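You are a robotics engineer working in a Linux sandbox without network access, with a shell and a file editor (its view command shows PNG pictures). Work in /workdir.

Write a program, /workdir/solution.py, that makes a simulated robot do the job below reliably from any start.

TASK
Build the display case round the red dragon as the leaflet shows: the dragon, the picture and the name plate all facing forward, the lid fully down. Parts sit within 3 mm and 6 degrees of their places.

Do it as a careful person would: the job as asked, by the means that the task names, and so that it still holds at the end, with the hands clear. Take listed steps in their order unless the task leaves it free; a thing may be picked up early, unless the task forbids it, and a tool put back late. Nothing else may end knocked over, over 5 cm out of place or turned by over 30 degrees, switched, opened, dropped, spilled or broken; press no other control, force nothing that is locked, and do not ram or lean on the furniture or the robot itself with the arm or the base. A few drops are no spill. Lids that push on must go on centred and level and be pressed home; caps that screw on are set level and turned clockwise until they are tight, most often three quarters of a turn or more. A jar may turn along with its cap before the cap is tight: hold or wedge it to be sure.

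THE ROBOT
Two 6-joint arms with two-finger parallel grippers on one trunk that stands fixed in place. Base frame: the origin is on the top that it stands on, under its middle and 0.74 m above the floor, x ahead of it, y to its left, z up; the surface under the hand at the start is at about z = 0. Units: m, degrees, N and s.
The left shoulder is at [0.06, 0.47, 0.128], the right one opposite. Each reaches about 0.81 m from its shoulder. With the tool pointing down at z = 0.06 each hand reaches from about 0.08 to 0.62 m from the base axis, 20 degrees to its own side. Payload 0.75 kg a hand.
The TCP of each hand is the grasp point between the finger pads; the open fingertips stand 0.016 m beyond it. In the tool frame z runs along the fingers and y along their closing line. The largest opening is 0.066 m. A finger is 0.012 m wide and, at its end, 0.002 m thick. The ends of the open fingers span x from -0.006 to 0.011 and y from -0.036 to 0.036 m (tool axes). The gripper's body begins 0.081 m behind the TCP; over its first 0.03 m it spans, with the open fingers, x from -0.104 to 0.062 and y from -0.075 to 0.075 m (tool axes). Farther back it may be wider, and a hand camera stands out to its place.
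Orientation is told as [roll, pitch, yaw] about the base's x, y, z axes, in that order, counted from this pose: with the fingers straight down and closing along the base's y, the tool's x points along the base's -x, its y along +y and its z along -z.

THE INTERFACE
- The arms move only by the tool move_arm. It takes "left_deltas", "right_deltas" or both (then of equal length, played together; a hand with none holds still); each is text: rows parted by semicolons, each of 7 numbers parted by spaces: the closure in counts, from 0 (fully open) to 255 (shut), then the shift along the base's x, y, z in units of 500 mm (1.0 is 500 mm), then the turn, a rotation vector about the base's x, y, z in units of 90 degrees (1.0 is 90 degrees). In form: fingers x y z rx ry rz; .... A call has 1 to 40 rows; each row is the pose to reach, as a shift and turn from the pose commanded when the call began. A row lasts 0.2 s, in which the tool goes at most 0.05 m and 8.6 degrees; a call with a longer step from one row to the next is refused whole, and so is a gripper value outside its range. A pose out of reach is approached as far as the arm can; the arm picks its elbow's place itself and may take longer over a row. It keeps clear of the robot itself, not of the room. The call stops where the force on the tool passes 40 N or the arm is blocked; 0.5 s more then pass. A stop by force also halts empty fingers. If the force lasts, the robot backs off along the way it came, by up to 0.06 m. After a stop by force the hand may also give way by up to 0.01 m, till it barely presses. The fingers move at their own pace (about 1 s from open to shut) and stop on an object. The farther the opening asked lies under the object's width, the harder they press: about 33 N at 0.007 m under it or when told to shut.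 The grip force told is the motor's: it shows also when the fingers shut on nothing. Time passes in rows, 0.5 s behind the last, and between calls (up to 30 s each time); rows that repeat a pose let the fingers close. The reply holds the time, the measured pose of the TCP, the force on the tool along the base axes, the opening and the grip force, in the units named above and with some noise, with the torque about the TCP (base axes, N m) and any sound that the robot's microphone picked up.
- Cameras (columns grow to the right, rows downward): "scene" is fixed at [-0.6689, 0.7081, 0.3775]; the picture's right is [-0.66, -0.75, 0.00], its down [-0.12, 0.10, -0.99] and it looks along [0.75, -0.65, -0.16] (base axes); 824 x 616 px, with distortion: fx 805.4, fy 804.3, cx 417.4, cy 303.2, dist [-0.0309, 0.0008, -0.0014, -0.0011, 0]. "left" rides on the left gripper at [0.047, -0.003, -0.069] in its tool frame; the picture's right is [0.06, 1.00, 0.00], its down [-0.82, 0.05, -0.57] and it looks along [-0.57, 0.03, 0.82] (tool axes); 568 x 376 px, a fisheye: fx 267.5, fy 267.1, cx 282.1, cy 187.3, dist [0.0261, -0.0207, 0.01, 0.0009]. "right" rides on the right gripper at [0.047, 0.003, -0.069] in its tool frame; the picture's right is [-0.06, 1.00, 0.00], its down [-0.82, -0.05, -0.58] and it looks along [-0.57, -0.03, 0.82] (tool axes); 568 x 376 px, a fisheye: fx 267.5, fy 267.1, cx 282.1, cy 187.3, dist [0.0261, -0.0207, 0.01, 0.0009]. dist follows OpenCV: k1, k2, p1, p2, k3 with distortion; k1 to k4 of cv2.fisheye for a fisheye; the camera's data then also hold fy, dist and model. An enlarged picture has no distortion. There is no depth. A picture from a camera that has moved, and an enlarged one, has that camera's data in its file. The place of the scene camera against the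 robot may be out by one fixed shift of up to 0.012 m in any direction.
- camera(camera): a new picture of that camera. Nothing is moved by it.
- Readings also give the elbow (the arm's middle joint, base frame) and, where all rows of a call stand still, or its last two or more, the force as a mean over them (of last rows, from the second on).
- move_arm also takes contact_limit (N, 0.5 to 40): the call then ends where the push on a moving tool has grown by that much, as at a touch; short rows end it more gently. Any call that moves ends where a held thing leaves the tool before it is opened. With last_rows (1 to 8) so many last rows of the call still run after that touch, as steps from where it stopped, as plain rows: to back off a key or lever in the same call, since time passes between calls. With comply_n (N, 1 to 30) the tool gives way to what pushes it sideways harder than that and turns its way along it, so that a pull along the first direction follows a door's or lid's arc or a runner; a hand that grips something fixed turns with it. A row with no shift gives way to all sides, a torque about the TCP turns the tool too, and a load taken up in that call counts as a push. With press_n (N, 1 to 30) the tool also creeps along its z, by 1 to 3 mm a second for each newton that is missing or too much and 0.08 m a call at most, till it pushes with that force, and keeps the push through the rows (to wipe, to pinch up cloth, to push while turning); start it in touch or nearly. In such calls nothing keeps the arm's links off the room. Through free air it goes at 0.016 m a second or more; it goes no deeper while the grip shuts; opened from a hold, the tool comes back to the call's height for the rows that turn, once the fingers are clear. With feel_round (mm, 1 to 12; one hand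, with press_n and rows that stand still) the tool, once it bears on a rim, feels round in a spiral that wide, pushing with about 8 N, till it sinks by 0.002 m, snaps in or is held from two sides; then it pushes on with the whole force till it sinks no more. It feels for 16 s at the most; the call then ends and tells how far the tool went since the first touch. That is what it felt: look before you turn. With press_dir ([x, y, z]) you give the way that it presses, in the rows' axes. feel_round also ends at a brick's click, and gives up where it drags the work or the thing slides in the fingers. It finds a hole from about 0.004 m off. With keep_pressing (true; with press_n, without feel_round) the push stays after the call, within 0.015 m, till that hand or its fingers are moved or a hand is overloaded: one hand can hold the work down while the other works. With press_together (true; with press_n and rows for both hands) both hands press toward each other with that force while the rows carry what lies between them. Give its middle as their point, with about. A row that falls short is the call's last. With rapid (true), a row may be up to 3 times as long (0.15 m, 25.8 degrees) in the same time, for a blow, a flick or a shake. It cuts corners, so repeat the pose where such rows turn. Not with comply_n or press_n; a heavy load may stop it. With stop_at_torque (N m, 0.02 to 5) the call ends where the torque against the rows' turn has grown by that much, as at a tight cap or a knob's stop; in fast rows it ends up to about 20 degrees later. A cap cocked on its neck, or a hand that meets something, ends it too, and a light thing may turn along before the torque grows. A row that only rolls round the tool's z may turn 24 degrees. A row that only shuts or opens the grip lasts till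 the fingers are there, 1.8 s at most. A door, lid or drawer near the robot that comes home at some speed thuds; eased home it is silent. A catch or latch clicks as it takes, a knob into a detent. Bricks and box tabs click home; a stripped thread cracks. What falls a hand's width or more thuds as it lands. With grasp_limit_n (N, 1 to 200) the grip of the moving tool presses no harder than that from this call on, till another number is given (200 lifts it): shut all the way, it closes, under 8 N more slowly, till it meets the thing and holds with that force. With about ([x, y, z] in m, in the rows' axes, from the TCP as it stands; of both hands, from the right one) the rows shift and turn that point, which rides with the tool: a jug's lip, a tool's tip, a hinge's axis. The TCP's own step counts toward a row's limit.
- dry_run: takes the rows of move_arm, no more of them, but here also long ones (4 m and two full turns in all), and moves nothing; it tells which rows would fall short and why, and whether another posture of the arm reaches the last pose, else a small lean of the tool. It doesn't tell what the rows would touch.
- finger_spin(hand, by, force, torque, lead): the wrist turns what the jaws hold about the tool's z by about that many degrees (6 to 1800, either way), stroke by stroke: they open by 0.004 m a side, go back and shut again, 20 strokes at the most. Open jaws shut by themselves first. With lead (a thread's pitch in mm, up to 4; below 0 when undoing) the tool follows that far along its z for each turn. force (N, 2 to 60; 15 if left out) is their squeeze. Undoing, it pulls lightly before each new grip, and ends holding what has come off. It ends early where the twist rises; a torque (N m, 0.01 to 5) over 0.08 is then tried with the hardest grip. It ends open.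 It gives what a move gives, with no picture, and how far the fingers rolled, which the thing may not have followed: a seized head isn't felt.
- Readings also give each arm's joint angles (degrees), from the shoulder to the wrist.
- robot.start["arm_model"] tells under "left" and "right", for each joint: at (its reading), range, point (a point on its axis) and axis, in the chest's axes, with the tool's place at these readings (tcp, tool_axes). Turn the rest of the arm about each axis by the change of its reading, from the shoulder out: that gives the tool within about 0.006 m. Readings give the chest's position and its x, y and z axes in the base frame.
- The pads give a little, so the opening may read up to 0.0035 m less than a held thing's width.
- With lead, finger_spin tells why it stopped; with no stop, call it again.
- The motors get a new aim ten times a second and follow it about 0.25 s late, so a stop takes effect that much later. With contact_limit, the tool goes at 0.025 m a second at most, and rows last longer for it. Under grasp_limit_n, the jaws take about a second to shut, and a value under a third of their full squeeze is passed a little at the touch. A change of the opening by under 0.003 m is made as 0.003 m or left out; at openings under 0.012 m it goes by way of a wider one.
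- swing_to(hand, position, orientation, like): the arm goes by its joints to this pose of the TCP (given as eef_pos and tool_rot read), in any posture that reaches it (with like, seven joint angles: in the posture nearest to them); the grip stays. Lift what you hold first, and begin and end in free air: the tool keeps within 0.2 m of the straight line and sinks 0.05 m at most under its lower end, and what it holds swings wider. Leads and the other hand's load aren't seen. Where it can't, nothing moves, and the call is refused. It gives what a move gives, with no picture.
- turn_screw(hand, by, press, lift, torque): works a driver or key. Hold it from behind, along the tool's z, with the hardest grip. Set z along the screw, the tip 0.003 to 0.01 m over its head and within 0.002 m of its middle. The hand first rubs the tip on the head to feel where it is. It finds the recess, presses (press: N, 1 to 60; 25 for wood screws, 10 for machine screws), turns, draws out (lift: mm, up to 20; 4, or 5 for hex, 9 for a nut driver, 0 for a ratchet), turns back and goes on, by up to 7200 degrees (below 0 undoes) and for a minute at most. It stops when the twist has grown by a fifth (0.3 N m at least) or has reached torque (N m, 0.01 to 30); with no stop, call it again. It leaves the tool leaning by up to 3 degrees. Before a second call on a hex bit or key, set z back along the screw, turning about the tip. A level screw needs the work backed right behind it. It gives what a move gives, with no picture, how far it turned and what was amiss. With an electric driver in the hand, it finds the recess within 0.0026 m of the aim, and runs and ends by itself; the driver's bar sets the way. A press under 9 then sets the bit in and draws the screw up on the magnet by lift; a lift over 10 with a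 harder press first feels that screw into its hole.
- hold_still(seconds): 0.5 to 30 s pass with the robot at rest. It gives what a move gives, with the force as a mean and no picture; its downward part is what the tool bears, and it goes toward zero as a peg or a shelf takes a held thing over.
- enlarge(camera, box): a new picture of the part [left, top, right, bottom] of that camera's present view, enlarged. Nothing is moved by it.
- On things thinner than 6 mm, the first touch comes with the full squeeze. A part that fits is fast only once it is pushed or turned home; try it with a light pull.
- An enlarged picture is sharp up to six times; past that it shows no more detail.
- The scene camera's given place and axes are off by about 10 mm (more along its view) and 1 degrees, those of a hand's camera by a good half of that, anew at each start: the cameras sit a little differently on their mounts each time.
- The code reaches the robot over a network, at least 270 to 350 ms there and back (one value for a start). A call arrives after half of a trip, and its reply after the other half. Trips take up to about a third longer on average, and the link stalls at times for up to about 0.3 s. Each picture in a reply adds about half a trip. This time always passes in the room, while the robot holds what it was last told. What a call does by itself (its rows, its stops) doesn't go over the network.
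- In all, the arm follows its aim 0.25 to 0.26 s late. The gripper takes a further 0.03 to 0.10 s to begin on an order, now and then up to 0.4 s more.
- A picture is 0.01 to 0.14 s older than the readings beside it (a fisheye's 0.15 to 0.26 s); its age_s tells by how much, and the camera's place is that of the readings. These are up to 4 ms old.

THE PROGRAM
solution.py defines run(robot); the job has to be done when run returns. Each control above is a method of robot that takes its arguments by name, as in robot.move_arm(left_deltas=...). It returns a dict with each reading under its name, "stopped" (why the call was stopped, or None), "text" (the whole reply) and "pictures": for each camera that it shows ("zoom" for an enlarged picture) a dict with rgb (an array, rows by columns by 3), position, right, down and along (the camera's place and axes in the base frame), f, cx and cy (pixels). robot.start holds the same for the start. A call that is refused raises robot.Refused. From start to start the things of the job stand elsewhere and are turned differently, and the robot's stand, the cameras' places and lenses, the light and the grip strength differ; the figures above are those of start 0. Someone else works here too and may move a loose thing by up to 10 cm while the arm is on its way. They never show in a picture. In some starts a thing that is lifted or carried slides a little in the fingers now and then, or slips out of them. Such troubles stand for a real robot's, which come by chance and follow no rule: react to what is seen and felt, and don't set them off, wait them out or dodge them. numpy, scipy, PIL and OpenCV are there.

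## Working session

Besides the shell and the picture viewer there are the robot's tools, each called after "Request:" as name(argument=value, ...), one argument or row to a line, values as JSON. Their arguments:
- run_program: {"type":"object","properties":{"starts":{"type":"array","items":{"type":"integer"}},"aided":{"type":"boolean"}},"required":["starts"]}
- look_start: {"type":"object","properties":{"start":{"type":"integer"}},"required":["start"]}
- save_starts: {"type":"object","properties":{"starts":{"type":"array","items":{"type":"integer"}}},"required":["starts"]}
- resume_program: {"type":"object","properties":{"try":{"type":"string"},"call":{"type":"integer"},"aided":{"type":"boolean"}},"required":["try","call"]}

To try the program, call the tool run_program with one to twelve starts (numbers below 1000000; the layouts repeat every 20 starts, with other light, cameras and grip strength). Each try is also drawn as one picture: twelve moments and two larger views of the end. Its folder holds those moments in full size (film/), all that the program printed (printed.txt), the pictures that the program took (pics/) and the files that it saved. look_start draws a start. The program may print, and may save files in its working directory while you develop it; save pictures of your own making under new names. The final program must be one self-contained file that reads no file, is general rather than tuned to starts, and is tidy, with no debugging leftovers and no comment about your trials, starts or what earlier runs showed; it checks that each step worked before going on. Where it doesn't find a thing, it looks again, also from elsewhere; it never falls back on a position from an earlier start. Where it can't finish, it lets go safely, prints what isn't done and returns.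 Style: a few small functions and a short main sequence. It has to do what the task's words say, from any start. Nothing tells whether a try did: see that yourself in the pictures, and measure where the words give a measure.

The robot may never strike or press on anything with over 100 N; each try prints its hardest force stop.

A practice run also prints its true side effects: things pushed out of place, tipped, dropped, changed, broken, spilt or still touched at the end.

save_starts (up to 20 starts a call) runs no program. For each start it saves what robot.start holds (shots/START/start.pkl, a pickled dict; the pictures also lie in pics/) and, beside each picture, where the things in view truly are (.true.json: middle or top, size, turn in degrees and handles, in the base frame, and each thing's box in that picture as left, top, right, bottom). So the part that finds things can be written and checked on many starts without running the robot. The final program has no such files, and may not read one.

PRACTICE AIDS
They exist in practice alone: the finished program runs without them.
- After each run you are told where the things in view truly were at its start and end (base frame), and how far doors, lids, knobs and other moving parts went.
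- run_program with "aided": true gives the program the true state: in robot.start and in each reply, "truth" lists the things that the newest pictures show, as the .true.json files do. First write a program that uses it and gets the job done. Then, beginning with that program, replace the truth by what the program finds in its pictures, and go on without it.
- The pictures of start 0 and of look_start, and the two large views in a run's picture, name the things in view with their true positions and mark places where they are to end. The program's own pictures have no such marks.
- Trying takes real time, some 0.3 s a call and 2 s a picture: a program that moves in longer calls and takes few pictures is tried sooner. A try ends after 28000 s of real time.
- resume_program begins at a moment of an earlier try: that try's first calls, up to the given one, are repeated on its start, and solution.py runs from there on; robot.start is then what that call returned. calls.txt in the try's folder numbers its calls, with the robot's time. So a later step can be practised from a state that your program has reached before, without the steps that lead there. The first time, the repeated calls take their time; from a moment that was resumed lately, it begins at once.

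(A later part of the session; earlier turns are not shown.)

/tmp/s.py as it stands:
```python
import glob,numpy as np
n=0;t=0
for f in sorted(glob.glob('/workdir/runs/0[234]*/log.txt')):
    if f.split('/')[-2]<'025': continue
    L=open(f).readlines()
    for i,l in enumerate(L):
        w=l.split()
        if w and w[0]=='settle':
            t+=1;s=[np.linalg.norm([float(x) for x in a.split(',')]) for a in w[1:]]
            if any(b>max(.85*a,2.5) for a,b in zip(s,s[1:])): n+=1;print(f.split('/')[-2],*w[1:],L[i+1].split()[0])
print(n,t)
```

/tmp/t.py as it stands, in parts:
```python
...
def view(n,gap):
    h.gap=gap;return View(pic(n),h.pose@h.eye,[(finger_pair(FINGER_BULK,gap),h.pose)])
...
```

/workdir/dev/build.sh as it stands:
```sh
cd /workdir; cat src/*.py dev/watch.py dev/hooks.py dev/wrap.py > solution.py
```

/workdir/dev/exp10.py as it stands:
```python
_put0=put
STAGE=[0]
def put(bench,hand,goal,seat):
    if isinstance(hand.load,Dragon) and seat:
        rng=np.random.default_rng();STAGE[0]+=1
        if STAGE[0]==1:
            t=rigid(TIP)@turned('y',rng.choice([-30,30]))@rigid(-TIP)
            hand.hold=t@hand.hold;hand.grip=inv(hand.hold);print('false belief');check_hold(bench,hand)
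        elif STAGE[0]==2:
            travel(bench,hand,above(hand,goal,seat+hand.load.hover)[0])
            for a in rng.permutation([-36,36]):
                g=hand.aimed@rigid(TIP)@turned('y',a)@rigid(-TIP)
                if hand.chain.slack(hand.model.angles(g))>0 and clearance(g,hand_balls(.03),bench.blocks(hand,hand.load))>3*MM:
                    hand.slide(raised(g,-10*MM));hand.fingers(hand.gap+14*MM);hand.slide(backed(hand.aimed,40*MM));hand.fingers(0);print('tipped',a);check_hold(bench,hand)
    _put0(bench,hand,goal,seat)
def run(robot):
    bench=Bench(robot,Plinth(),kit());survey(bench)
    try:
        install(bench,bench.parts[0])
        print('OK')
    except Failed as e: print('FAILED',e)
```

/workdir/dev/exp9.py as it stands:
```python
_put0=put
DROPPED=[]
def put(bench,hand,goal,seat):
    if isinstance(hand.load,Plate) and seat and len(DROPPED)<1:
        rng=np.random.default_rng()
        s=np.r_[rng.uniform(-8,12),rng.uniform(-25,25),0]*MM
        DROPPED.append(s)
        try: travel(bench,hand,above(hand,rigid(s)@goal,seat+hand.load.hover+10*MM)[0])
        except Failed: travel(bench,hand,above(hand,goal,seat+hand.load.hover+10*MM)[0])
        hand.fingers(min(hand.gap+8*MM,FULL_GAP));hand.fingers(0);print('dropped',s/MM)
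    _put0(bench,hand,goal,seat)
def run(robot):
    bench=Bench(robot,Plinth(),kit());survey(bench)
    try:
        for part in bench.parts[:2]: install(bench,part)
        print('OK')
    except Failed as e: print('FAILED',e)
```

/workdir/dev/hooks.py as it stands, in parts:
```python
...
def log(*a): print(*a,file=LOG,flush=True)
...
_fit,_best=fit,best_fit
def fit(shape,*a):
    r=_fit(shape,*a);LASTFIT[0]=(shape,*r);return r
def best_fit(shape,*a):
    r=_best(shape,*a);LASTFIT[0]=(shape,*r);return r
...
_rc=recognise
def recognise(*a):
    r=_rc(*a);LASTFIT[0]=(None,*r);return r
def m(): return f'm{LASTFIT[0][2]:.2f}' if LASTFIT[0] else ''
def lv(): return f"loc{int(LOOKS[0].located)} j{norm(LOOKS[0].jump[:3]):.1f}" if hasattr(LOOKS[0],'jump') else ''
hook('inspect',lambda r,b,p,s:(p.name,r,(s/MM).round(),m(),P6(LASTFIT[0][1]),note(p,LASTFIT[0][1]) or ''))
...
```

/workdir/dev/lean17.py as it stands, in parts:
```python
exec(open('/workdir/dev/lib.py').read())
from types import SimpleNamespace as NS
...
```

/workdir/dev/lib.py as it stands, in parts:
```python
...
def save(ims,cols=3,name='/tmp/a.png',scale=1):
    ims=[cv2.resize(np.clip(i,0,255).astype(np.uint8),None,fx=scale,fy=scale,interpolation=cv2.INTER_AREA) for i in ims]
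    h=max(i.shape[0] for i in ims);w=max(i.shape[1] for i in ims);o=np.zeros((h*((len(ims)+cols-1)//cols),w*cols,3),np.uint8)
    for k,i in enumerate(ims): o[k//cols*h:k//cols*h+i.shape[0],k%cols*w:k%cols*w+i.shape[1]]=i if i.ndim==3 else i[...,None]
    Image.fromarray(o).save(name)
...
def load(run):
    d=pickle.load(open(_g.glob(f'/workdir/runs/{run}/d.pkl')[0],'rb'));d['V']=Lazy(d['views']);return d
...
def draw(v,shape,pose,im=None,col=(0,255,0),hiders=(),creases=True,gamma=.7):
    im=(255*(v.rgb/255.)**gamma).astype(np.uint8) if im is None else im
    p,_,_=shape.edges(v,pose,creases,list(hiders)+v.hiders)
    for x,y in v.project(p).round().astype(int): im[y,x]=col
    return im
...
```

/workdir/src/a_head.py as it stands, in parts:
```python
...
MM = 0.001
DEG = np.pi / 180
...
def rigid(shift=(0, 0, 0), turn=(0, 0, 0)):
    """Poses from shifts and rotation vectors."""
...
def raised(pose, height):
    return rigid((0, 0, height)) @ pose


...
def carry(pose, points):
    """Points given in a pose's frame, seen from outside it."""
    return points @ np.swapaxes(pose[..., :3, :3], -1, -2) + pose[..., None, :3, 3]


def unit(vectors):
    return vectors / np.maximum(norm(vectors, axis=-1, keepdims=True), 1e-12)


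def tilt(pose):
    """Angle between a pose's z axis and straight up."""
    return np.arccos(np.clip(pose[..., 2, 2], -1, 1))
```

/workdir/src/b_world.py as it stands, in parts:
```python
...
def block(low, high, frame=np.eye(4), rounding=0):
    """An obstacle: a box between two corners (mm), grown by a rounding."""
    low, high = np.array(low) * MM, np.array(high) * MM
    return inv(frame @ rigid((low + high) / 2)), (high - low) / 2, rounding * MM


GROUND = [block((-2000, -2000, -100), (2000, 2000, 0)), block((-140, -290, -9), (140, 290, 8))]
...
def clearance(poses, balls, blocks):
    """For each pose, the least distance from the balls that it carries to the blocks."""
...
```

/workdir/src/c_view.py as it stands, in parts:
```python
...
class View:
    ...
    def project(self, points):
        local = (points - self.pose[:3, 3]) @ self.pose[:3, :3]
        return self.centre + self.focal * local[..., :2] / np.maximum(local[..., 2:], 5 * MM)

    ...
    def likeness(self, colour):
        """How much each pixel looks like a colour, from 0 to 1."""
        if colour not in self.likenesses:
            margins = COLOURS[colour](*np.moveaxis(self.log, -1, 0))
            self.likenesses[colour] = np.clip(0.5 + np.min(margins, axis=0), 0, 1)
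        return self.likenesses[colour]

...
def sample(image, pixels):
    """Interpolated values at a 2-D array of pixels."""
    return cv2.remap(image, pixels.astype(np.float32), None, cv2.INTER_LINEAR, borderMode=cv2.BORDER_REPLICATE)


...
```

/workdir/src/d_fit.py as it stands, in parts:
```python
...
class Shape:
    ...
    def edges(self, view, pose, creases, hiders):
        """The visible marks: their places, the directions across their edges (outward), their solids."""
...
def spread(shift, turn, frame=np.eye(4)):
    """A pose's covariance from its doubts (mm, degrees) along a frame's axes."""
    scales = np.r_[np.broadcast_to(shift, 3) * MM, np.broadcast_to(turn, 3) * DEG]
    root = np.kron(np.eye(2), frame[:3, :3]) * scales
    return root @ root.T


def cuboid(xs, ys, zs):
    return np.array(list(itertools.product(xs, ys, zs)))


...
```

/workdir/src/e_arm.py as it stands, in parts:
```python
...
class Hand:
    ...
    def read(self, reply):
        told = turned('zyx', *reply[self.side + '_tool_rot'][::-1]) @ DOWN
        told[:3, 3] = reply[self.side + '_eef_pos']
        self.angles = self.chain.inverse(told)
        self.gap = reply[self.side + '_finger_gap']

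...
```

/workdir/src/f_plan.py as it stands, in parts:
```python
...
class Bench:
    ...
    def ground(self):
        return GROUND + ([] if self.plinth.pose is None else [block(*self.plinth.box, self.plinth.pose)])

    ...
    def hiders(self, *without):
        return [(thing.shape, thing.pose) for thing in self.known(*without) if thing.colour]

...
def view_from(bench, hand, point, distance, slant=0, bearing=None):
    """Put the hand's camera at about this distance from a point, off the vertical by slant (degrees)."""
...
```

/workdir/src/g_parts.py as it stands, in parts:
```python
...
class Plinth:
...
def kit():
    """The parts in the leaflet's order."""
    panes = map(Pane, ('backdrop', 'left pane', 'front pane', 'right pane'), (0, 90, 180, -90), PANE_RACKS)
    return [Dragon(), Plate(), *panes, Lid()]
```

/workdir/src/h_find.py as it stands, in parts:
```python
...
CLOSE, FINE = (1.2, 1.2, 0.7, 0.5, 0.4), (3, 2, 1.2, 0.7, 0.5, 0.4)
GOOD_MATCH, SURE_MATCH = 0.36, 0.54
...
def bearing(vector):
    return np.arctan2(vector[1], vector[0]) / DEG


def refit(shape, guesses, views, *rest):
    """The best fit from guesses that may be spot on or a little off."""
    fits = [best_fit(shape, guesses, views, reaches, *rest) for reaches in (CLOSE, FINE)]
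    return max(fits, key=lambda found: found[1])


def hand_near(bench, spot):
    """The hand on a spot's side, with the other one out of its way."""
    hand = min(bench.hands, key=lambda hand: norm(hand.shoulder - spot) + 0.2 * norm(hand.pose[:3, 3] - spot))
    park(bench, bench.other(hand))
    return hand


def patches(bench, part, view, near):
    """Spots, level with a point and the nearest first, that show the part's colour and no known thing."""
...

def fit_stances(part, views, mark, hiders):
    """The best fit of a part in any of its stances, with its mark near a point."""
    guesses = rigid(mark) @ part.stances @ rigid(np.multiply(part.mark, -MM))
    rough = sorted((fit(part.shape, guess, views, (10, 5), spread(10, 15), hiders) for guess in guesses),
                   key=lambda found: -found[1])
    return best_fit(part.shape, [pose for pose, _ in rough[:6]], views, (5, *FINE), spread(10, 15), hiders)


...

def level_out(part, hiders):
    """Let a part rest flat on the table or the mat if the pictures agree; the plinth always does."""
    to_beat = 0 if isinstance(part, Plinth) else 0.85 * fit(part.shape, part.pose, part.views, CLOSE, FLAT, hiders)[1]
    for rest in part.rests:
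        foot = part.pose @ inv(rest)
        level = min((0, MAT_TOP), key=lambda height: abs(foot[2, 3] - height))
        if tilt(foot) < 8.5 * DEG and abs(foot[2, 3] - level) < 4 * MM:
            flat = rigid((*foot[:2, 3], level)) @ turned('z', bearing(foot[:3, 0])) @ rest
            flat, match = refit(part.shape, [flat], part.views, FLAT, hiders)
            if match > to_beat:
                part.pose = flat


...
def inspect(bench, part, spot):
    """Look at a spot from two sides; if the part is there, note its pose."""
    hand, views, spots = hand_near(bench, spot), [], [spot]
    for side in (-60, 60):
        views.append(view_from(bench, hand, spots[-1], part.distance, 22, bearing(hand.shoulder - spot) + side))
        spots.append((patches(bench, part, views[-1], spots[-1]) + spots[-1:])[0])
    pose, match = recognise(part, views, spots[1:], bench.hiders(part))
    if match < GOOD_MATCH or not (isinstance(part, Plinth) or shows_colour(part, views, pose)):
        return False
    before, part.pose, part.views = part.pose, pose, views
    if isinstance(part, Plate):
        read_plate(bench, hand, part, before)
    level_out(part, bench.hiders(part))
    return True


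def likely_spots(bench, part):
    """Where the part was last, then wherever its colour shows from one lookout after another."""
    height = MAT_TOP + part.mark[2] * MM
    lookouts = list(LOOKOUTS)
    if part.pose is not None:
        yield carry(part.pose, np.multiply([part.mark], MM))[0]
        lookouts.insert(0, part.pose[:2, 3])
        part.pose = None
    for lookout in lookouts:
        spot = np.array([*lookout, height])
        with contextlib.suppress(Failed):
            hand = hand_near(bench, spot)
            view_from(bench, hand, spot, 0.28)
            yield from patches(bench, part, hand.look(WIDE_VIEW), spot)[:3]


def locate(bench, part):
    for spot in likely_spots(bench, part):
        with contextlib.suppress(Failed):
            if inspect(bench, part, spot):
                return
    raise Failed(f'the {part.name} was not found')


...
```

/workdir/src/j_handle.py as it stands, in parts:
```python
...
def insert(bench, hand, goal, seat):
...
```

View /tmp/a.png

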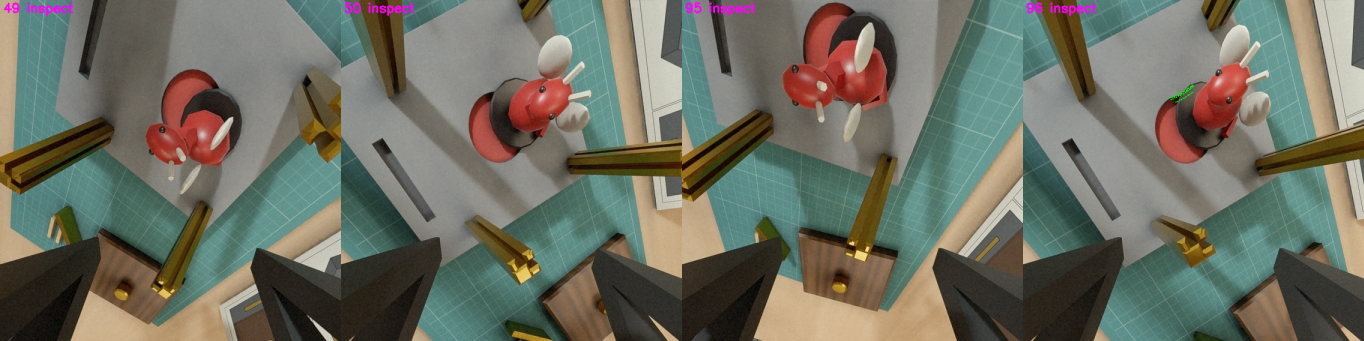

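```bash
cd /workdir && python - <<'E'
s=open('src/h_find.py').read()
a=s.index('def fit_stances('); b=s.index('def level_out(')
s=s[:a]+'''def fit_stances(part, views, spots, lift, hiders):
    """The best fit of a part in any stance, with its mark this far above where the sights to two spots cross."""
    sights = [unit(spot - view.pose[:3, 3]) for view, spot in zip(views, spots)]
    across = [1.002 * np.eye(3) - np.outer(sight, sight) for sight in sights]
    mark = np.linalg.solve(sum(across), sum(matrix @ spot for matrix, spot in zip(across, spots)))
    guesses = raised(rigid(mark), lift) @ part.stances @ rigid(np.multiply(part.mark, -MM))
    rough = sorted((fit(part.shape, guess, views, (10, 5), spread(10, 15), hiders) for guess in guesses),
                   key=lambda found: -found[1])
    return best_fit(part.shape, [pose for pose, _ in rough[:6]], views, (5, *FINE), spread(10, 15), hiders)


def recognise(part, views, spots, hiders):
    """The pose and match of a part, given for each of two views the spots of its colour, the likeliest first.

    A like colour beneath the part makes its mark seem lower than it is.
    """
    if part.pose is not None:
        pose, match = refit(part.shape, [part.pose], views, spread(4, 6), hiders)
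        if match > GOOD_MATCH + 0.08:
            return pose, match
    fits = []
    for pair, lift in itertools.product(itertools.product(*spots), (0, 20 * MM)):
        fits.append(fit_stances(part, views, pair, lift, hiders))
        if fits[-1][1] > SURE_MATCH:
            return fits[-1]
    return fits[0]


def plausible(bench, part, views, pose):
    """Whether a part's mark lies above the ground, and its colour shows round it in any view."""
    spots = carry(pose, (cuboid(*[(-3, 0, 3)] * 3) + part.mark) * MM)
    return (clearance(pose, np.array([[*part.mark, 0]]) * MM, bench.ground()) > 0
            and any(sample(view.likeness(part.colour), view.project(spots)[None]).mean() > 0.25 for view in views))


'''+s[b:]
old=s[s.index("    hand, views, spots = hand_near(bench, spot), [], [spot]"):s.index("        return False\n    before, part.pose")]
new='''    hand, views, spots = hand_near(bench, spot), [], [[spot]]
    for side in (-60, 60):
        aim = spots[-1][0]
        views.append(view_from(bench, hand, aim, part.distance, 22, bearing(hand.shoulder - spot) + side))
        spots.append(patches(bench, part, views[-1], aim)[:2] or [aim])
    pose, match = recognise(part, views, spots[1:], bench.hiders(part))
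    if match < GOOD_MATCH or not (isinstance(part, Plinth) or plausible(bench, part, views, pose)):
'''
s=s.replace(old,new)
open('src/h_find.py','w').write(s)
E
cat > dev/reinspect.py <<'E'
exec(open('/workdir/dev/lib.py').read())
import re
from types import SimpleNamespace as NS
K={p.name.split()[0]:p for p in kit()};pl=Plinth()
b=NS(known=lambda *a:[pl],ground=lambda:GROUND+[block(*pl.box)]);H=[(Plinth.shape,np.eye(4))]
for f in sorted(sum((_g.glob(f'/workdir/runs/{a}/log.txt') for a in sys.argv[1:]),[])):
    r=f.split('/')[-2];d=None
    for l in open(f):
        m=re.match(r'\s*inspect c\d+ v(\d+) (dragon|name|lid).*? (True|False) \[(.*?)\] m([\d.]+)',l)
        if not m or (m[3]=='True' and float(m[5])>.61): continue
        d=d or load(r);k=int(m[1]);part=K[m[2]];part.pose=None
        while d['views'][k-1].get('tag')=='inspect' and m[2]=='name' and m[3]=='True' and not d['views'][k]['located']: k-=2
        V=[d['V'][k-1],d['V'][k]];spots=[[np.array(m[4].split(),float)*MM]]
        for v in V: spots.append(patches(b,part,v,spots[-1][0])[:2] or spots[-1][:1])
        t=time.time();p,mm=recognise(part,V,spots[1:],H)
        T=[t for t in d['views'][k]['truth'] if part.name[-3:] in t['name']]
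        e=norm(T[0]['centre']-d['B']-carry(p,np.array([{'dragon':(.7,-.9,40.5),'name':(0,0,12),'lid':(0,0,16.5)}[m[2]]])*MM)[0])/MM if T else -1
        print(r,k,m[2],m[3],m[5],'->',round(mm,2),'ACCEPT' if mm>GOOD_MATCH and plausible(b,part,V,p) else '-',f'e{e:.0f} {time.time()-t:.0f}s',flush=True)
E
(OMP_NUM_THREADS=1 timeout 550 python dev/reinspect.py '060*' > /tmp/o1 2>&1 & OMP_NUM_THREADS=1 timeout 550 python dev/reinspect.py '059*' > /tmp/o2 2>&1; wait); cat /tmp/o1 /tmp/o2
```

```text
060_start12 26 lid False 0.13 -> 0.74 ACCEPT e0 2s
060_start12 46 dragon False 0.14 -> 0.13 - e259 4s
060_start12 50 dragon True 0.00 -> 0.75 ACCEPT e1 5s
060_start12 54 dragon False 0.19 -> 0.77 ACCEPT e1 5s
060_start12 58 dragon False 0.24 -> 0.73 ACCEPT e1 5s
060_start12 60 dragon False 0.24 -> 0.72 ACCEPT e1 5s
060_start12 64 dragon False 0.26 -> 0.73 ACCEPT e1 5s
060_start12 66 dragon False 0.21 -> 0.71 ACCEPT e1 6s
060_start12 70 dragon False 0.20 -> 0.72 ACCEPT e1 5s
060_start12 72 dragon False 0.24 -> 0.67 ACCEPT e0 5s
060_start12 76 dragon False 0.25 -> 0.68 ACCEPT e1 5s
060_start12 78 dragon False 0.23 -> 0.7 ACCEPT e1 5s
060_start12 82 dragon False 0.21 -> 0.74 ACCEPT e1 5s
060_start12 86 dragon False 0.24 -> 0.72 ACCEPT e1 6s
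060_start12 90 dragon False 0.24 -> 0.73 ACCEPT e1 5s
060_start12 94 dragon False 0.21 -> 0.71 ACCEPT e1 5s
060_start12 96 dragon True 0.38 -> 0.72 ACCEPT e1 5s
060_start12 100 dragon True 0.60 -> 0.75 ACCEPT e1 6s
060_start12 104 dragon True 0.60 -> 0.77 ACCEPT e1 6s
060_start12 108 dragon True 0.52 -> 0.74 ACCEPT e1 6s
060_start17 20 name False 0.15 -> 0.16 - e280 1s
060_start17 50 dragon False 0.16 -> 0.13 - e201 4s
060_start4 26 lid False 0.17 -> 0.15 - e132 1s
060_start4 46 dragon False 0.13 -> 0.13 - e206 4s
060_start4 50 dragon False 0.25 -> 0.71 ACCEPT e1 6s
060_start7 28 lid False 0.12 -> 0.13 - e201 1s
060_start7 48 dragon False 0.16 -> 0.16 - e229 4s
060_start7 52 dragon False 0.25 -> 0.26 - e17 3s
059_start10 28 lid False 0.09 -> 0.1 - e113 1s
059_start10 50 dragon False 0.30 -> 0.31 - e60 3s
059_start10 54 dragon False 0.25 -> 0.66 ACCEPT e1 5s
059_start14 28 lid False 0.07 -> 0.8 ACCEPT e1 2s
059_start14 48 dragon False 0.12 -> 0.1 - e291 4s
059_start14 64 dragon True 0.37 -> 0.67 ACCEPT e1 2s
059_start17 20 name False 0.18 -> 0.16 - e277 1s
059_start17 53 dragon False 0.25 -> 0.25 - e145 3s
059_start17 57 dragon False 0.20 -> 0.74 ACCEPT e1 3s
059_start17 63 dragon False 0.23 -> 0.75 ACCEPT e1 3s
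059_start17 67 dragon False 0.21 -> 0.74 ACCEPT e1 3s
059_start17 71 dragon False 0.19 -> 0.75 ACCEPT e1 4s
059_start17 75 dragon False 0.33 -> 0.77 ACCEPT e1 3s
059_start17 79 dragon False 0.21 -> 0.75 ACCEPT e1 3s
059_start3 16 dragon True 0.60 -> 0.59 ACCEPT e1 2s
059_start3 20 name True 0.61 -> 0.73 ACCEPT e1 0s
059_start3 28 lid False 0.21 -> 0.75 ACCEPT e1 2s
059_start3 32 lid False 0.25 -> 0.24 - e140 1s
059_start3 54 dragon False 0.14 -> 0.09 - e182 4s
059_start3 58 dragon False 0.28 -> 0.69 ACCEPT e1 5s
059_start3 62 dragon False 0.22 -> 0.68 ACCEPT e1 5s
059_start6 28 lid False 0.16 -> 0.71 ACCEPT e0 2s
059_start6 48 dragon False 0.15 -> 0.14 - e247 4s
059_start6 52 dragon False 0.22 -> 0.69 ACCEPT e1 4s
```

```bash
cd /workdir && sed -i 's/bench.ground()) > 0$/bench.ground()) > -3 * MM/' src/h_find.py && grep -n "bench.ground()) > -3" src/h_find.py
(OMP_NUM_THREADS=1 timeout 550 python dev/reinspect.py '053*' '054*' '052*' '041*' > /tmp/o1 2>&1 & OMP_NUM_THREADS=1 timeout 550 python dev/reinspect.py '055*' '056*' '058*' '046*' '043*' > /tmp/o2 2>&1; wait); cat /tmp/o1 /tmp/o2 | wc -l;  cat /tmp/o1 /tmp/o2 | grep -c ACCEPT; cat /tmp/o1 /tmp/o2 | grep ACCEPT | grep -v ' e[0-3] '; cat /tmp/o1 /tmp/o2 | grep True | grep -v ACCEPT; tail -n 2 /tmp/o1 /tmp/o2
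```

```text
69:    return (clearance(pose, np.array([[*part.mark, 0]]) * MM, bench.ground()) > -3 * MM
124
47
053_start10 66 name True 0.39 -> 0.36 ACCEPT e275 0s
053_start10 72 name True 0.39 -> 0.42 ACCEPT e261 0s
053_start3 93 name False 0.00 -> 0.54 ACCEPT e12 0s
054_start15 52 name False 0.00 -> 0.57 ACCEPT e12 1s
054_start15 56 name False 0.30 -> 0.61 ACCEPT e9 1s
054_start15 62 name False 0.35 -> 0.72 ACCEPT e87 1s
052_start208 50 name True 0.59 -> 0.74 - e14 0s
053_start10 48 name True 0.30 -> 0.29 - e363 1s
053_start10 54 name True 0.42 -> 0.32 - e268 1s
053_start10 60 name True 0.40 -> 0.3 - e259 0s
053_start14 46 name True 0.29 -> 0.31 - e243 1s
==> /tmp/o1 <==
054_start4 52 name True 0.59 -> 0.74 ACCEPT e1 0s
054_start4 64 name True 0.60 -> 0.63 ACCEPT e2 0s

==> /tmp/o2 <==
058_start409 20 name False 0.15 -> 0.14 - e140 1s
058_start409 22 name True 0.36 -> 0.5 ACCEPT e1 2s
```

```bash
cd /workdir && python - <<'E'
s=open('dev/reinspect.py').read()
s=s.replace("        d=d or load(r);k=int(m[1])","        if (r,int(m[1])) not in W: continue\n        d=d or load(r);k=int(m[1])")
s=s.replace("for f in sorted","W={('053_start10',66),('053_start10',72),('053_start3',93),('054_start15',52),('054_start15',56),('054_start15',62),('052_start208',50)};ims=[]\nfor f in sorted",1)
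s+='''        print('  ',(carry(p,np.array([part.mark])*MM)[0]/MM).round(),round(tilt(p)/DEG),'true',((T[0]['centre']-d['B'])/MM).round(),[len(part.shape.edges(v,p,True,H+v.hiders)[0]) for v in V],[len(part.shape.edges(v,p,True,[])[0]) for v in V])
        for v in V:
            im=draw(v,part.shape,p,hiders=H);im=np.where((im==(0,255,0)).all(-1,keepdims=True)|np.roll((im==(0,255,0)).all(-1,keepdims=True),1,0),(255,0,255),im);c=np.clip(v.project(carry(p,np.array([(0,0,12)])*MM))[0].astype(int),150,418)
            ims.append(im[c[1]-150:c[1]+150,c[0]-150:c[0]+150])
save(ims,6,scale=.8)
'''
open('/tmp/t3.py','w').write(s)
E
python /tmp/t3.py '05[234]*'
```

```text
053_start3 93 name False 0.00 -> 0.54 ACCEPT e12 0s
   [-49.   1.  38.] 1 true [-47.   0.  50.] [126, 54] [193, 152]
054_start15 52 name False 0.00 -> 0.57 ACCEPT e12 0s
   [-58. -30.  42.] 8 true [-54. -22.  50.] [77, 133] [152, 193]
054_start15 56 name False 0.30 -> 0.61 ACCEPT e9 1s
   [-60. -25.  44.] 17 true [-54. -22.  50.] [89, 138] [152, 193]
054_start15 62 name False 0.35 -> 0.72 ACCEPT e87 1s
   [-58. -48. 133.] 7 true [-54. -22.  50.] [4, 84] [107, 84]
```

View /tmp/a.png

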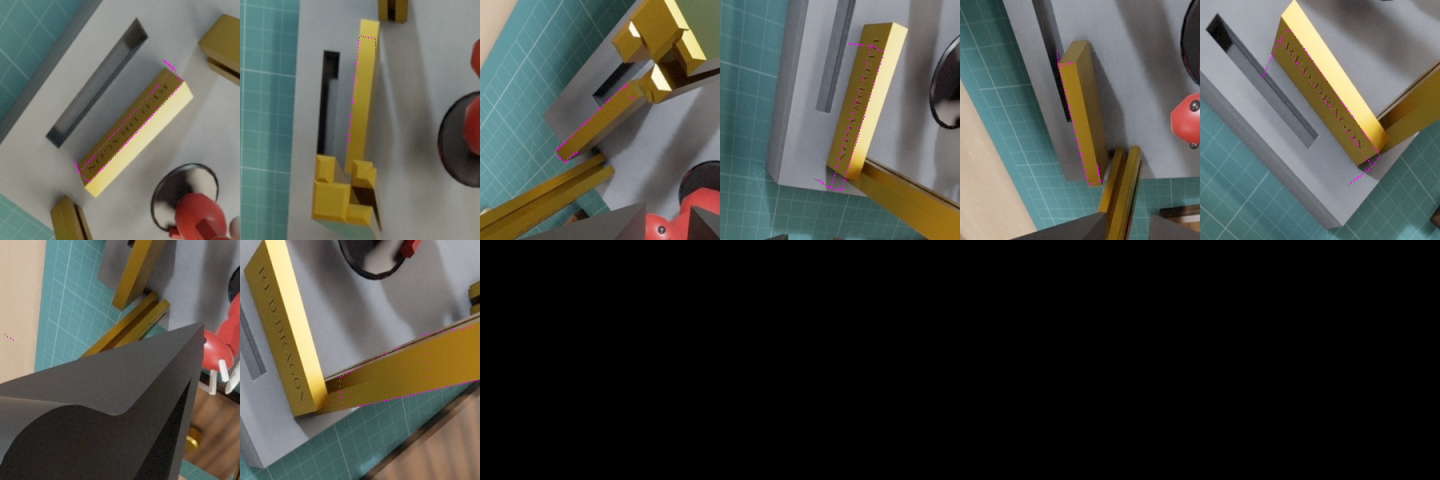

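```bash
cd /workdir && python - <<'E'
s=open('src/h_find.py').read()
old=s[s.index("    fits = []\n"):s.index("def plausible(")]
s=s.replace(old,'''    fits = [fit_stances(part, views, pair, lift, hiders) for pair in itertools.product(*spots) for lift in (0, 20 * MM)]
    best = max(fits, key=lambda found: found[1])
    return best if best[1] > SURE_MATCH else fits[0]


''')
s=s.replace('''        yield carry(part.pose, np.multiply([part.mark], MM))[0]
        lookouts.insert(0, part.pose[:2, 3])
        part.pose = None
''','''        lookouts.insert(0, part.pose[:2, 3])
        yield carry(part.pose, np.multiply([part.mark], MM))[0]
''')
s=s.replace('''            if inspect(bench, part, spot):
                return
''','''            if inspect(bench, part, spot):
                return
        part.pose = None
''')
open('src/h_find.py','w').write(s)
E
(OMP_NUM_THREADS=1 timeout 550 python dev/reinspect.py '053*' '054*' '052*' '041*' '059*' > /tmp/o1 2>&1 & OMP_NUM_THREADS=1 timeout 550 python dev/reinspect.py '055*' '056*' '058*' '046*' '043*' '060*' > /tmp/o2 2>&1; wait); cat /tmp/o1 /tmp/o2 | wc -l;  cat /tmp/o1 /tmp/o2 | grep -c ACCEPT; cat /tmp/o1 /tmp/o2 | grep ACCEPT | grep -v ' e[0-3] '; cat /tmp/o1 /tmp/o2 | grep True | grep -v ACCEPT; tail -n 2 /tmp/o1 /tmp/o2
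```

```text
176
80
053_start10 66 name True 0.39 -> 0.36 ACCEPT e275 1s
053_start10 72 name True 0.39 -> 0.42 ACCEPT e261 1s
053_start3 93 name False 0.00 -> 0.54 ACCEPT e12 1s
054_start15 52 name False 0.00 -> 0.57 ACCEPT e12 1s
054_start15 56 name False 0.30 -> 0.61 ACCEPT e9 1s
054_start15 62 name False 0.35 -> 0.72 ACCEPT e87 1s
052_start208 50 name True 0.59 -> 0.74 - e14 1s
053_start10 48 name True 0.30 -> 0.29 - e363 1s
053_start10 54 name True 0.42 -> 0.32 - e268 1s
053_start10 60 name True 0.40 -> 0.3 - e259 1s
053_start14 46 name True 0.29 -> 0.31 - e243 1s
053_start3 16 dragon True 0.61 -> 0.69 - e189 10s
054_start3 16 dragon True 0.60 -> 0.66 - e181 9s
043_start3 16 dragon True 0.60 -> 0.67 - e187 9s
==> /tmp/o1 <==
059_start6 48 dragon False 0.15 -> 0.14 - e247 3s
059_start6 52 dragon False 0.22 -> 0.69 ACCEPT e1 3s

==> /tmp/o2 <==
060_start7 48 dragon False 0.16 -> 0.16 - e229 3s
060_start7 52 dragon False 0.25 -> 0.26 - e17 3s
```

```bash
cd /workdir && python - <<'E'
s=open('src/h_find.py').read()
a=s.index('def recognise('); b=s.index('def level_out(')
s=s[:a]+'''def plausible(bench, part, views, pose):
    """Whether a part is sunk no deeper than its seat, and its colour shows round its mark in any view."""
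    if isinstance(part, Plinth):
        return True
    depth = -clearance(pose, np.pad(part.shape.marks[0], ((0, 0), (0, 1))), bench.ground())
    spots = carry(pose, (cuboid(*[(-3, 0, 3)] * 3) + part.mark) * MM)
    colour = max(sample(view.likeness(part.colour), view.project(spots)[None]).mean() for view in views)
    return depth < part.seat + 3 * MM and colour > 0.25


def recognise(bench, part, views, spots):
    """The part's pose, if it is there, given for each of two views the spots of its colour, the likeliest first.

    A like colour beneath the part makes its mark seem lower than it is.
    """
    hiders = bench.hiders(part)
    if part.pose is not None:
        pose, match = refit(part.shape, [part.pose], views, spread(4, 6), hiders)
        if match > GOOD_MATCH + 0.08 and plausible(bench, part, views, pose):
            return pose
    found, to_beat = None, GOOD_MATCH
    for pair, lift in itertools.product(itertools.product(*spots), (0, 20 * MM)):
        pose, match = fit_stances(part, views, pair, lift, hiders)
        if match > to_beat and plausible(bench, part, views, pose):
            found, to_beat = pose, match
        to_beat = max(to_beat, SURE_MATCH)
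    return found


'''+s[b:]
old=s[s.index("    pose, match = recognise("):s.index("        return False\n    before, part.pose")]
s=s.replace(old,'''    pose = recognise(bench, part, views, spots[1:])
    if pose is None:
''')
open('src/h_find.py','w').write(s)
s=open('dev/hooks.py').read()
s=s.replace("r=_rc(*a);LASTFIT[0]=(None,*r);return r","r=_rc(*a)\n    if r is not None: LASTFIT[0]=(None,r,_fit(a[1].shape,r,a[2],(.4,),spread(.1,.1),a[0].hiders(a[1]))[1])\n    return r")
open('dev/hooks.py','w').write(s)
s=open('dev/reinspect.py').read()
s=s.replace("b=NS(known","b=NS(hiders=lambda *a:H,known").replace("p,mm=recognise(part,V,spots[1:],H)","p=recognise(b,part,V,spots[1:]);ok=p is not None;p=p if ok else np.eye(4);mm=fit(part.shape,p,V,(.4,),spread(.1,.1),H)[1]").replace("mm>GOOD_MATCH and plausible(b,part,V,p)","ok")
open('dev/reinspect.py','w').write(s)
E
(OMP_NUM_THREADS=1 timeout 550 python dev/reinspect.py '053*' '054*' '052*' '041*' '059*' > /tmp/o1 2>&1 & OMP_NUM_THREADS=1 timeout 550 python dev/reinspect.py '055*' '056*' '058*' '046*' '043*' '060*' > /tmp/o2 2>&1; wait); cat /tmp/o1 /tmp/o2 | wc -l;  cat /tmp/o1 /tmp/o2 | grep -c ACCEPT; cat /tmp/o1 /tmp/o2 | grep ACCEPT | grep -v ' e[0-3] '; cat /tmp/o1 /tmp/o2 | grep True | grep -v ACCEPT; tail -n 2 /tmp/o1 /tmp/o2; sh dev/lg 052_start208 | grep -n -B3 -A3 'inspect c[0-9]* v5[0-4] name' | cut -c1-140
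```

```text
176
83
053_start10 66 name True 0.39 -> 0.36 ACCEPT e275 1s
053_start10 72 name True 0.39 -> 0.42 ACCEPT e261 1s
054_start15 52 name False 0.00 -> 0.57 ACCEPT e12 1s
054_start15 56 name False 0.30 -> 0.61 ACCEPT e9 1s
054_start15 62 name False 0.35 -> 0.71 ACCEPT e87 1s
053_start10 48 name True 0.30 -> 0.0 - e120 1s
053_start10 54 name True 0.42 -> 0.0 - e120 1s
053_start10 60 name True 0.40 -> 0.0 - e120 1s
053_start14 46 name True 0.29 -> 0.0 - e136 1s
==> /tmp/o1 <==
059_start6 48 dragon False 0.15 -> 0.0 - e42 4s
059_start6 52 dragon False 0.22 -> 0.69 ACCEPT e1 3s

==> /tmp/o2 <==
060_start7 48 dragon False 0.16 -> 0.03 - e42 3s
060_start7 52 dragon False 0.25 -> 0.19 - e42 3s
58- enter c125 v48
59- lower c127 v48 0.2,-0.3,-0.0@0.4 0.3,-0.2,-0.0@0.5
60- put c129 v48
61: inspect c136 v52 name plate True [-66 0 43] m0.59 [-65.5 -0.4 30.2 0 -2.6 -0.1] 
62- locate c136 v52 name plate [-65.5 -0.4 30.2 0 -2.6 -0.1]
63- inspect c140 v54 plinth True [10 0 36] m0.50 [0.3 0.1 -0 0 0 0.1] 
64- locate c140 v54 plinth [0.3 0.1 -0 0 0 0.1]
```

```bash
cd /workdir && python - <<'E'
import glob,re,numpy as np
Z={'dragon':[],'name plate':[]}
for f in glob.glob('runs/05*/log.txt'):
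    for l in open(f):
        m=re.match(r'\s*locate c\d+ v\d+ (dragon|name plate) \[(.*?)\]',l)
        if m:
            p=np.array(m[2].split(),float)
            if abs(p[1])<3 and abs(p[0]-(10 if m[1]=='dragon' else -66))<3: Z[m[1]].append(p[2])
for k,v in Z.items(): print(k,len(v),np.percentile(v,[0,5,50,95,100]))
E
sed -n 28,75p src/h_find.py; cat src/*.py > /tmp/s.py; awk 'length>120' /tmp/s.py; python -m pyflakes /tmp/s.py 2>&1 | head
cat > dev/exp11.py <<'E'
exec_dummy=0
E
cat dev/exp10.py | sed '/^def run/,$d' > dev/exp11.py; sed 's/_put0/_put1/g' dev/exp9.py >> dev/exp11.py
cat src/*.py dev/watch.py dev/hooks.py dev/exp11.py dev/wrap.py > solution.py; python -c "import solution"; rm -f log.txt
```

```text
dragon 50 [33.7 33.7 33.9 34.  34.1]
name plate 44 [29.2   30.115 31.    31.385 31.5  ]
    mask = cv2.morphologyEx((view.likeness(part.colour) > 0.5).astype(np.uint8), cv2.MORPH_OPEN, np.ones((3, 3)))
    _, _, stats, middles = cv2.connectedComponentsWithStats(mask)
    spots, eye = view.on_level(middles[1:], near[2]), view.pose[:3, 3]
    sizes = np.sqrt(stats[1:, cv2.CC_STAT_AREA]) * ((spots - eye) @ view.pose[:3, 2]) / view.focal
    spots = spots[(sizes > 9 * MM) & (sizes < 70 * MM) & (unit(eye - spots)[:, 2] > 0.6)]
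    known = sum((thing.blocks() for thing in bench.known(part) if thing.colour), [LEAFLET])
    spots = [spot for spot in spots if clearance(np.eye(4), np.linspace((*spot, 0), (*eye, 0), 60), known) > 2 * MM]
    return sorted(spots, key=lambda spot: norm(spot - near))


def fit_stances(part, views, spots, lift, hiders):
    """The best fit of a part in any stance, with its mark this far above where the sights to two spots cross."""
    sights = [unit(spot - view.pose[:3, 3]) for view, spot in zip(views, spots)]
    across = [1.002 * np.eye(3) - np.outer(sight, sight) for sight in sights]
    mark = np.linalg.solve(sum(across), sum(matrix @ spot for matrix, spot in zip(across, spots)))
    guesses = raised(rigid(mark), lift) @ part.stances @ rigid(np.multiply(part.mark, -MM))
    rough = sorted((fit(part.shape, guess, views, (10, 5), spread(10, 15), hiders) for guess in guesses),
                   key=lambda found: -found[1])
    return best_fit(part.shape, [pose for pose, _ in rough[:6]], views, (5, *FINE), spread(10, 15), hiders)


def plausible(bench, part, views, pose):
    """Whether a part is sunk no deeper than its seat, and its colour shows round its mark in any view."""
    if isinstance(part, Plinth):
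        return True
    depth = -clearance(pose, np.pad(part.shape.marks[0], ((0, 0), (0, 1))), bench.ground())
    spots = carry(pose, (cuboid(*[(-3, 0, 3)] * 3) + part.mark) * MM)
    colour = max(sample(view.likeness(part.colour), view.project(spots)[None]).mean() for view in views)
    return depth < part.seat + 3 * MM and colour > 0.25


def recognise(bench, part, views, spots):
    """The part's pose, if it is there, given for each of two views the spots of its colour, the likeliest first.

    A like colour beneath the part makes its mark seem lower than it is.
    """
    hiders = bench.hiders(part)
    if part.pose is not None:
        pose, match = refit(part.shape, [part.pose], views, spread(4, 6), hiders)
        if match > GOOD_MATCH + 0.08 and plausible(bench, part, views, pose):
            return pose
    found, to_beat = None, GOOD_MATCH
    for pair, lift in itertools.product(itertools.product(*spots), (0, 20 * MM)):
        pose, match = fit_stances(part, views, pair, lift, hiders)
        if match > to_beat and plausible(bench, part, views, pose):
            found, to_beat = pose, match
        to_beat = max(to_beat, SURE_MATCH)
    return found
python3.13: No module named pyflakes
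```

Request:
run_program(
  starts=[12,15,3,8,19],
  aided=true,
)

```text
start 12: the program ran to its end; ended at 422 s after 216 calls; force stops 0; side effects: none; picture: runs/061_start12/film.png
truly, at the start (base frame, m): dragon figurine middle [0.154, -0.16, 0.049], turned 48.0 degrees; name plate middle [0.242, -0.152, 0.02], turned -56.0 degrees; backdrop panel middle [0.379, 0.23, 0.058], turned -90.0 degrees; acrylic pane middle [0.319, 0.23, 0.058], turned -90.0 degrees; acrylic pane middle [0.259, 0.23, 0.058], turned -90.0 degrees; acrylic pane middle [0.199, 0.23, 0.058], turned -90.0 degrees; case lid middle [0.342, -0.18, 0.025], turned 97.0 degrees; case plinth middle [0.286, 0.045, 0.073], turned -90.0 degrees; work board middle [0.29, 0.045, 0.016], turned -90.0 degrees; display case leaflet middle [0.554, 0.092, 0.133], turned -90.0 degrees
truly, at the end (base frame, m): dragon figurine middle [0.3, 0.044, 0.075], turned -90.0 degrees; name plate middle [0.224, 0.046, 0.043], turned -90.0 degrees; backdrop panel middle [0.379, 0.23, 0.058], turned -90.0 degrees; acrylic pane middle [0.319, 0.23, 0.058], turned -90.0 degrees; acrylic pane middle [0.259, 0.23, 0.058], turned -90.0 degrees; acrylic pane middle [0.199, 0.23, 0.058], turned -90.0 degrees; case lid middle [0.342, -0.18, 0.025], turned 97.0 degrees; case plinth middle [0.286, 0.045, 0.073], turned -90.0 degrees; work board middle [0.29, 0.045, 0.016], turned -90.0 degrees; display case leaflet middle [0.554, 0.092, 0.133], turned -90.0 degrees
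false belief
Trying again: the dragon sits askew in the fingers.
dropped [ -7.2  -20.33   0.  ]
Trying again: the name plate is not in the fingers.
OK

start 15: the program ran to its end; ended at 651 s after 317 calls; force stops 0; side effects: none; picture: runs/061_start15/film.png
truly, at the start (base frame, m): dragon figurine middle [0.167, 0.057, 0.049], turned -84.0 degrees; name plate middle [0.16, -0.097, 0.02], turned 178.0 degrees; backdrop panel middle [0.379, 0.28, 0.058], turned -90.0 degrees; acrylic pane middle [0.319, 0.28, 0.058], turned -90.0 degrees; acrylic pane middle [0.259, 0.28, 0.058], turned -90.0 degrees; acrylic pane middle [0.199, 0.28, 0.058], turned -90.0 degrees; case lid middle [0.33, -0.07, 0.025], turned -82.0 degrees; case plinth middle [0.286, 0.095, 0.073], turned -90.0 degrees; work board middle [0.29, 0.095, 0.016], turned -90.0 degrees; display case leaflet middle [0.552, 0.069, 0.133], turned -91.0 degrees
truly, at the end (base frame, m): dragon figurine middle [0.3, 0.094, 0.075], turned -90.0 degrees; name plate middle [0.248, 0.084, 0.042], turned -77.0 degrees; backdrop panel middle [0.379, 0.28, 0.058], turned -90.0 degrees; acrylic pane middle [0.319, 0.28, 0.058], turned -90.0 degrees; acrylic pane middle [0.259, 0.28, 0.058], turned -90.0 degrees; acrylic pane middle [0.199, 0.28, 0.058], turned -90.0 degrees; case lid middle [0.33, -0.07, 0.025], turned -82.0 degrees; case plinth middle [0.286, 0.095, 0.073], turned -90.0 degrees; work board middle [0.29, 0.095, 0.016], turned -90.0 degrees; display case leaflet middle [0.552, 0.069, 0.133], turned -91.0 degrees
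false belief
Trying again: the dragon sits askew in the fingers.
tipped -36
Trying again: the dragon is not in the fingers.
Trying again: the left arm was stopped: stopped in row 4 (left hand): the held thing left the tool; the commanded pose is now the measured one.
dropped [ 6.58 -9.14  0.  ]
Trying again: the name plate is not in the fingers.
Trying again: no hand can move the name plate from where it is.
Trying again: no hand can move the name plate from where it is.
Trying again: no hand can move the name plate from where it is.
Trying again: no hand can move the name plate from where it is.
FAILED no hand can move the name plate from where it is

start 3: the program ran to its end; ended at 1068 s after 494 calls; force stops 0; side effects: none; picture: runs/061_start3/film.png
truly, at the start (base frame, m): dragon figurine middle [0.203, -0.027, 0.049], turned 2.0 degrees; name plate middle [0.254, -0.161, 0.02], turned -117.0 degrees; backdrop panel middle [0.429, 0.18, 0.058], turned -90.0 degrees; acrylic pane middle [0.369, 0.18, 0.058], turned -90.0 degrees; acrylic pane middle [0.309, 0.18, 0.058], turned -90.0 degrees; acrylic pane middle [0.249, 0.18, 0.058], turned -90.0 degrees; case lid middle [0.395, -0.19, 0.025], turned -90.0 degrees; case plinth middle [0.336, -0.005, 0.073], turned -90.0 degrees; work board middle [0.34, -0.005, 0.016], turned -90.0 degrees; display case leaflet middle [0.6, -0.005, 0.133], turned -90.0 degrees
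truly, at the end (base frame, m): dragon figurine middle [0.351, -0.005, 0.075], turned -91.0 degrees; name plate middle [0.275, -0.004, 0.043], turned -90.0 degrees; backdrop panel middle [0.43, 0.181, 0.058], turned -90.0 degrees; acrylic pane middle [0.37, 0.181, 0.058], turned -90.0 degrees; acrylic pane middle [0.31, 0.181, 0.058], turned -90.0 degrees; acrylic pane middle [0.25, 0.181, 0.058], turned -90.0 degrees; case lid middle [0.395, -0.189, 0.025], turned -90.0 degrees; case plinth middle [0.336, -0.004, 0.073], turned -90.0 degrees; work board middle [0.34, -0.004, 0.016], turned -90.0 degrees; display case leaflet middle [0.6, -0.005, 0.133], turned -90.0 degrees
false belief
Trying again: the dragon sits askew in the fingers.
tipped 36
Trying again: the dragon is not in the fingers.
dropped [-0.13 -4.6   0.  ]
Trying again: the name plate is not in the fingers.
Trying again: the left arm was stopped: stopped in row 6 (left hand): the held thing left the tool; the commanded pose is now the measured one.
Trying again: the name plate is no longer where it was.
Trying again: the left arm was stopped: stopped in row 4 (left hand): the held thing left the tool; the commanded pose is now the measured one.
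Trying again: the right arm fell short.
Trying again: the right arm fell short.
Trying again: the right arm fell short.
OK

start 8: the program ran to its end; ended at 606 s after 292 calls; force stops 0; side effects: none; picture: runs/061_start8/film.png
truly, at the start (base frame, m): dragon figurine middle [0.207, 0.026, 0.049], turned 119.0 degrees; name plate middle [0.201, -0.093, 0.02], turned 144.0 degrees; backdrop panel middle [0.429, 0.18, 0.058], turned -90.0 degrees; acrylic pane middle [0.369, 0.18, 0.058], turned -90.0 degrees; acrylic pane middle [0.309, 0.18, 0.058], turned -90.0 degrees; acrylic pane middle [0.249, 0.18, 0.058], turned -90.0 degrees; case lid middle [0.411, -0.184, 0.025], turned -77.0 degrees; case plinth middle [0.336, -0.005, 0.073], turned -90.0 degrees; work board middle [0.34, -0.005, 0.016], turned -90.0 degrees; display case leaflet middle [0.6, -0.005, 0.133], turned -90.0 degrees
truly, at the end (base frame, m): dragon figurine middle [0.351, -0.006, 0.075], turned -90.0 degrees; name plate middle [0.3, -0.013, 0.042], turned -80.0 degrees; backdrop panel middle [0.429, 0.18, 0.058], turned -90.0 degrees; acrylic pane middle [0.369, 0.18, 0.058], turned -90.0 degrees; acrylic pane middle [0.309, 0.18, 0.058], turned -90.0 degrees; acrylic pane middle [0.249, 0.18, 0.058], turned -90.0 degrees; case lid middle [0.411, -0.184, 0.025], turned -77.0 degrees; case plinth middle [0.336, -0.005, 0.073], turned -90.0 degrees; display case leaflet middle [0.6, -0.005, 0.133], turned -90.0 degrees; work board middle [0.34, -0.005, 0.016], turned -90.0 degrees
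false belief
Trying again: the dragon sits askew in the fingers.
tipped 36
Trying again: the dragon is not in the fingers.
dropped [ 4.65 -5.99  0.  ]
Trying again: the name plate is not in the fingers.
Trying again: no hand can move the name plate from where it is.
Trying again: no hand can move the name plate from where it is.
Trying again: no hand can move the name plate from where it is.
Trying again: no hand can move the name plate from where it is.
FAILED no hand can move the name plate from where it is

start 19: the program ran to its end; ended at 610 s after 286 calls; force stops 0; side effects: none; picture: runs/061_start19/film.png
truly, at the start (base frame, m): dragon figurine middle [0.27, -0.266, 0.045], turned 81.0 degrees; name plate middle [0.166, -0.166, 0.02], turned -122.0 degrees; backdrop panel middle [0.379, 0.23, 0.058], turned -90.0 degrees; acrylic pane middle [0.319, 0.23, 0.058], turned -90.0 degrees; acrylic pane middle [0.259, 0.23, 0.058], turned -90.0 degrees; acrylic pane middle [0.199, 0.23, 0.058], turned -90.0 degrees; case lid middle [0.366, -0.111, 0.025], turned -178.0 degrees; case plinth middle [0.286, 0.045, 0.073], turned -90.0 degrees; work board middle [0.29, 0.045, 0.016], turned -90.0 degrees; display case leaflet middle [0.55, 0.045, 0.133], turned -90.0 degrees
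truly, at the end (base frame, m): dragon figurine middle [0.302, 0.044, 0.075], turned -90.0 degrees; name plate middle [0.26, 0.052, 0.042], turned -103.0 degrees; backdrop panel middle [0.379, 0.23, 0.058], turned -90.0 degrees; acrylic pane middle [0.319, 0.23, 0.058], turned -90.0 degrees; acrylic pane middle [0.259, 0.23, 0.058], turned -90.0 degrees; acrylic pane middle [0.199, 0.23, 0.058], turned -90.0 degrees; case lid middle [0.366, -0.111, 0.025], turned -178.0 degrees; case plinth middle [0.286, 0.045, 0.073], turned -90.0 degrees; work board middle [0.29, 0.045, 0.016], turned -90.0 degrees; display case leaflet middle [0.55, 0.045, 0.133], turned -90.0 degrees
false belief
Trying again: the dragon sits askew in the fingers.
tipped -36
Trying again: the dragon is not in the fingers.
dropped [ 9.13 11.03  0.  ]
Trying again: the name plate is not in the fingers.
Trying again: no hand can move the name plate from where it is.
Trying again: no hand can move the name plate from where it is.
Trying again: no hand can move the name plate from where it is.
Trying again: no hand can move the name plate from where it is.
FAILED no hand can move the name plate from where it is
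```

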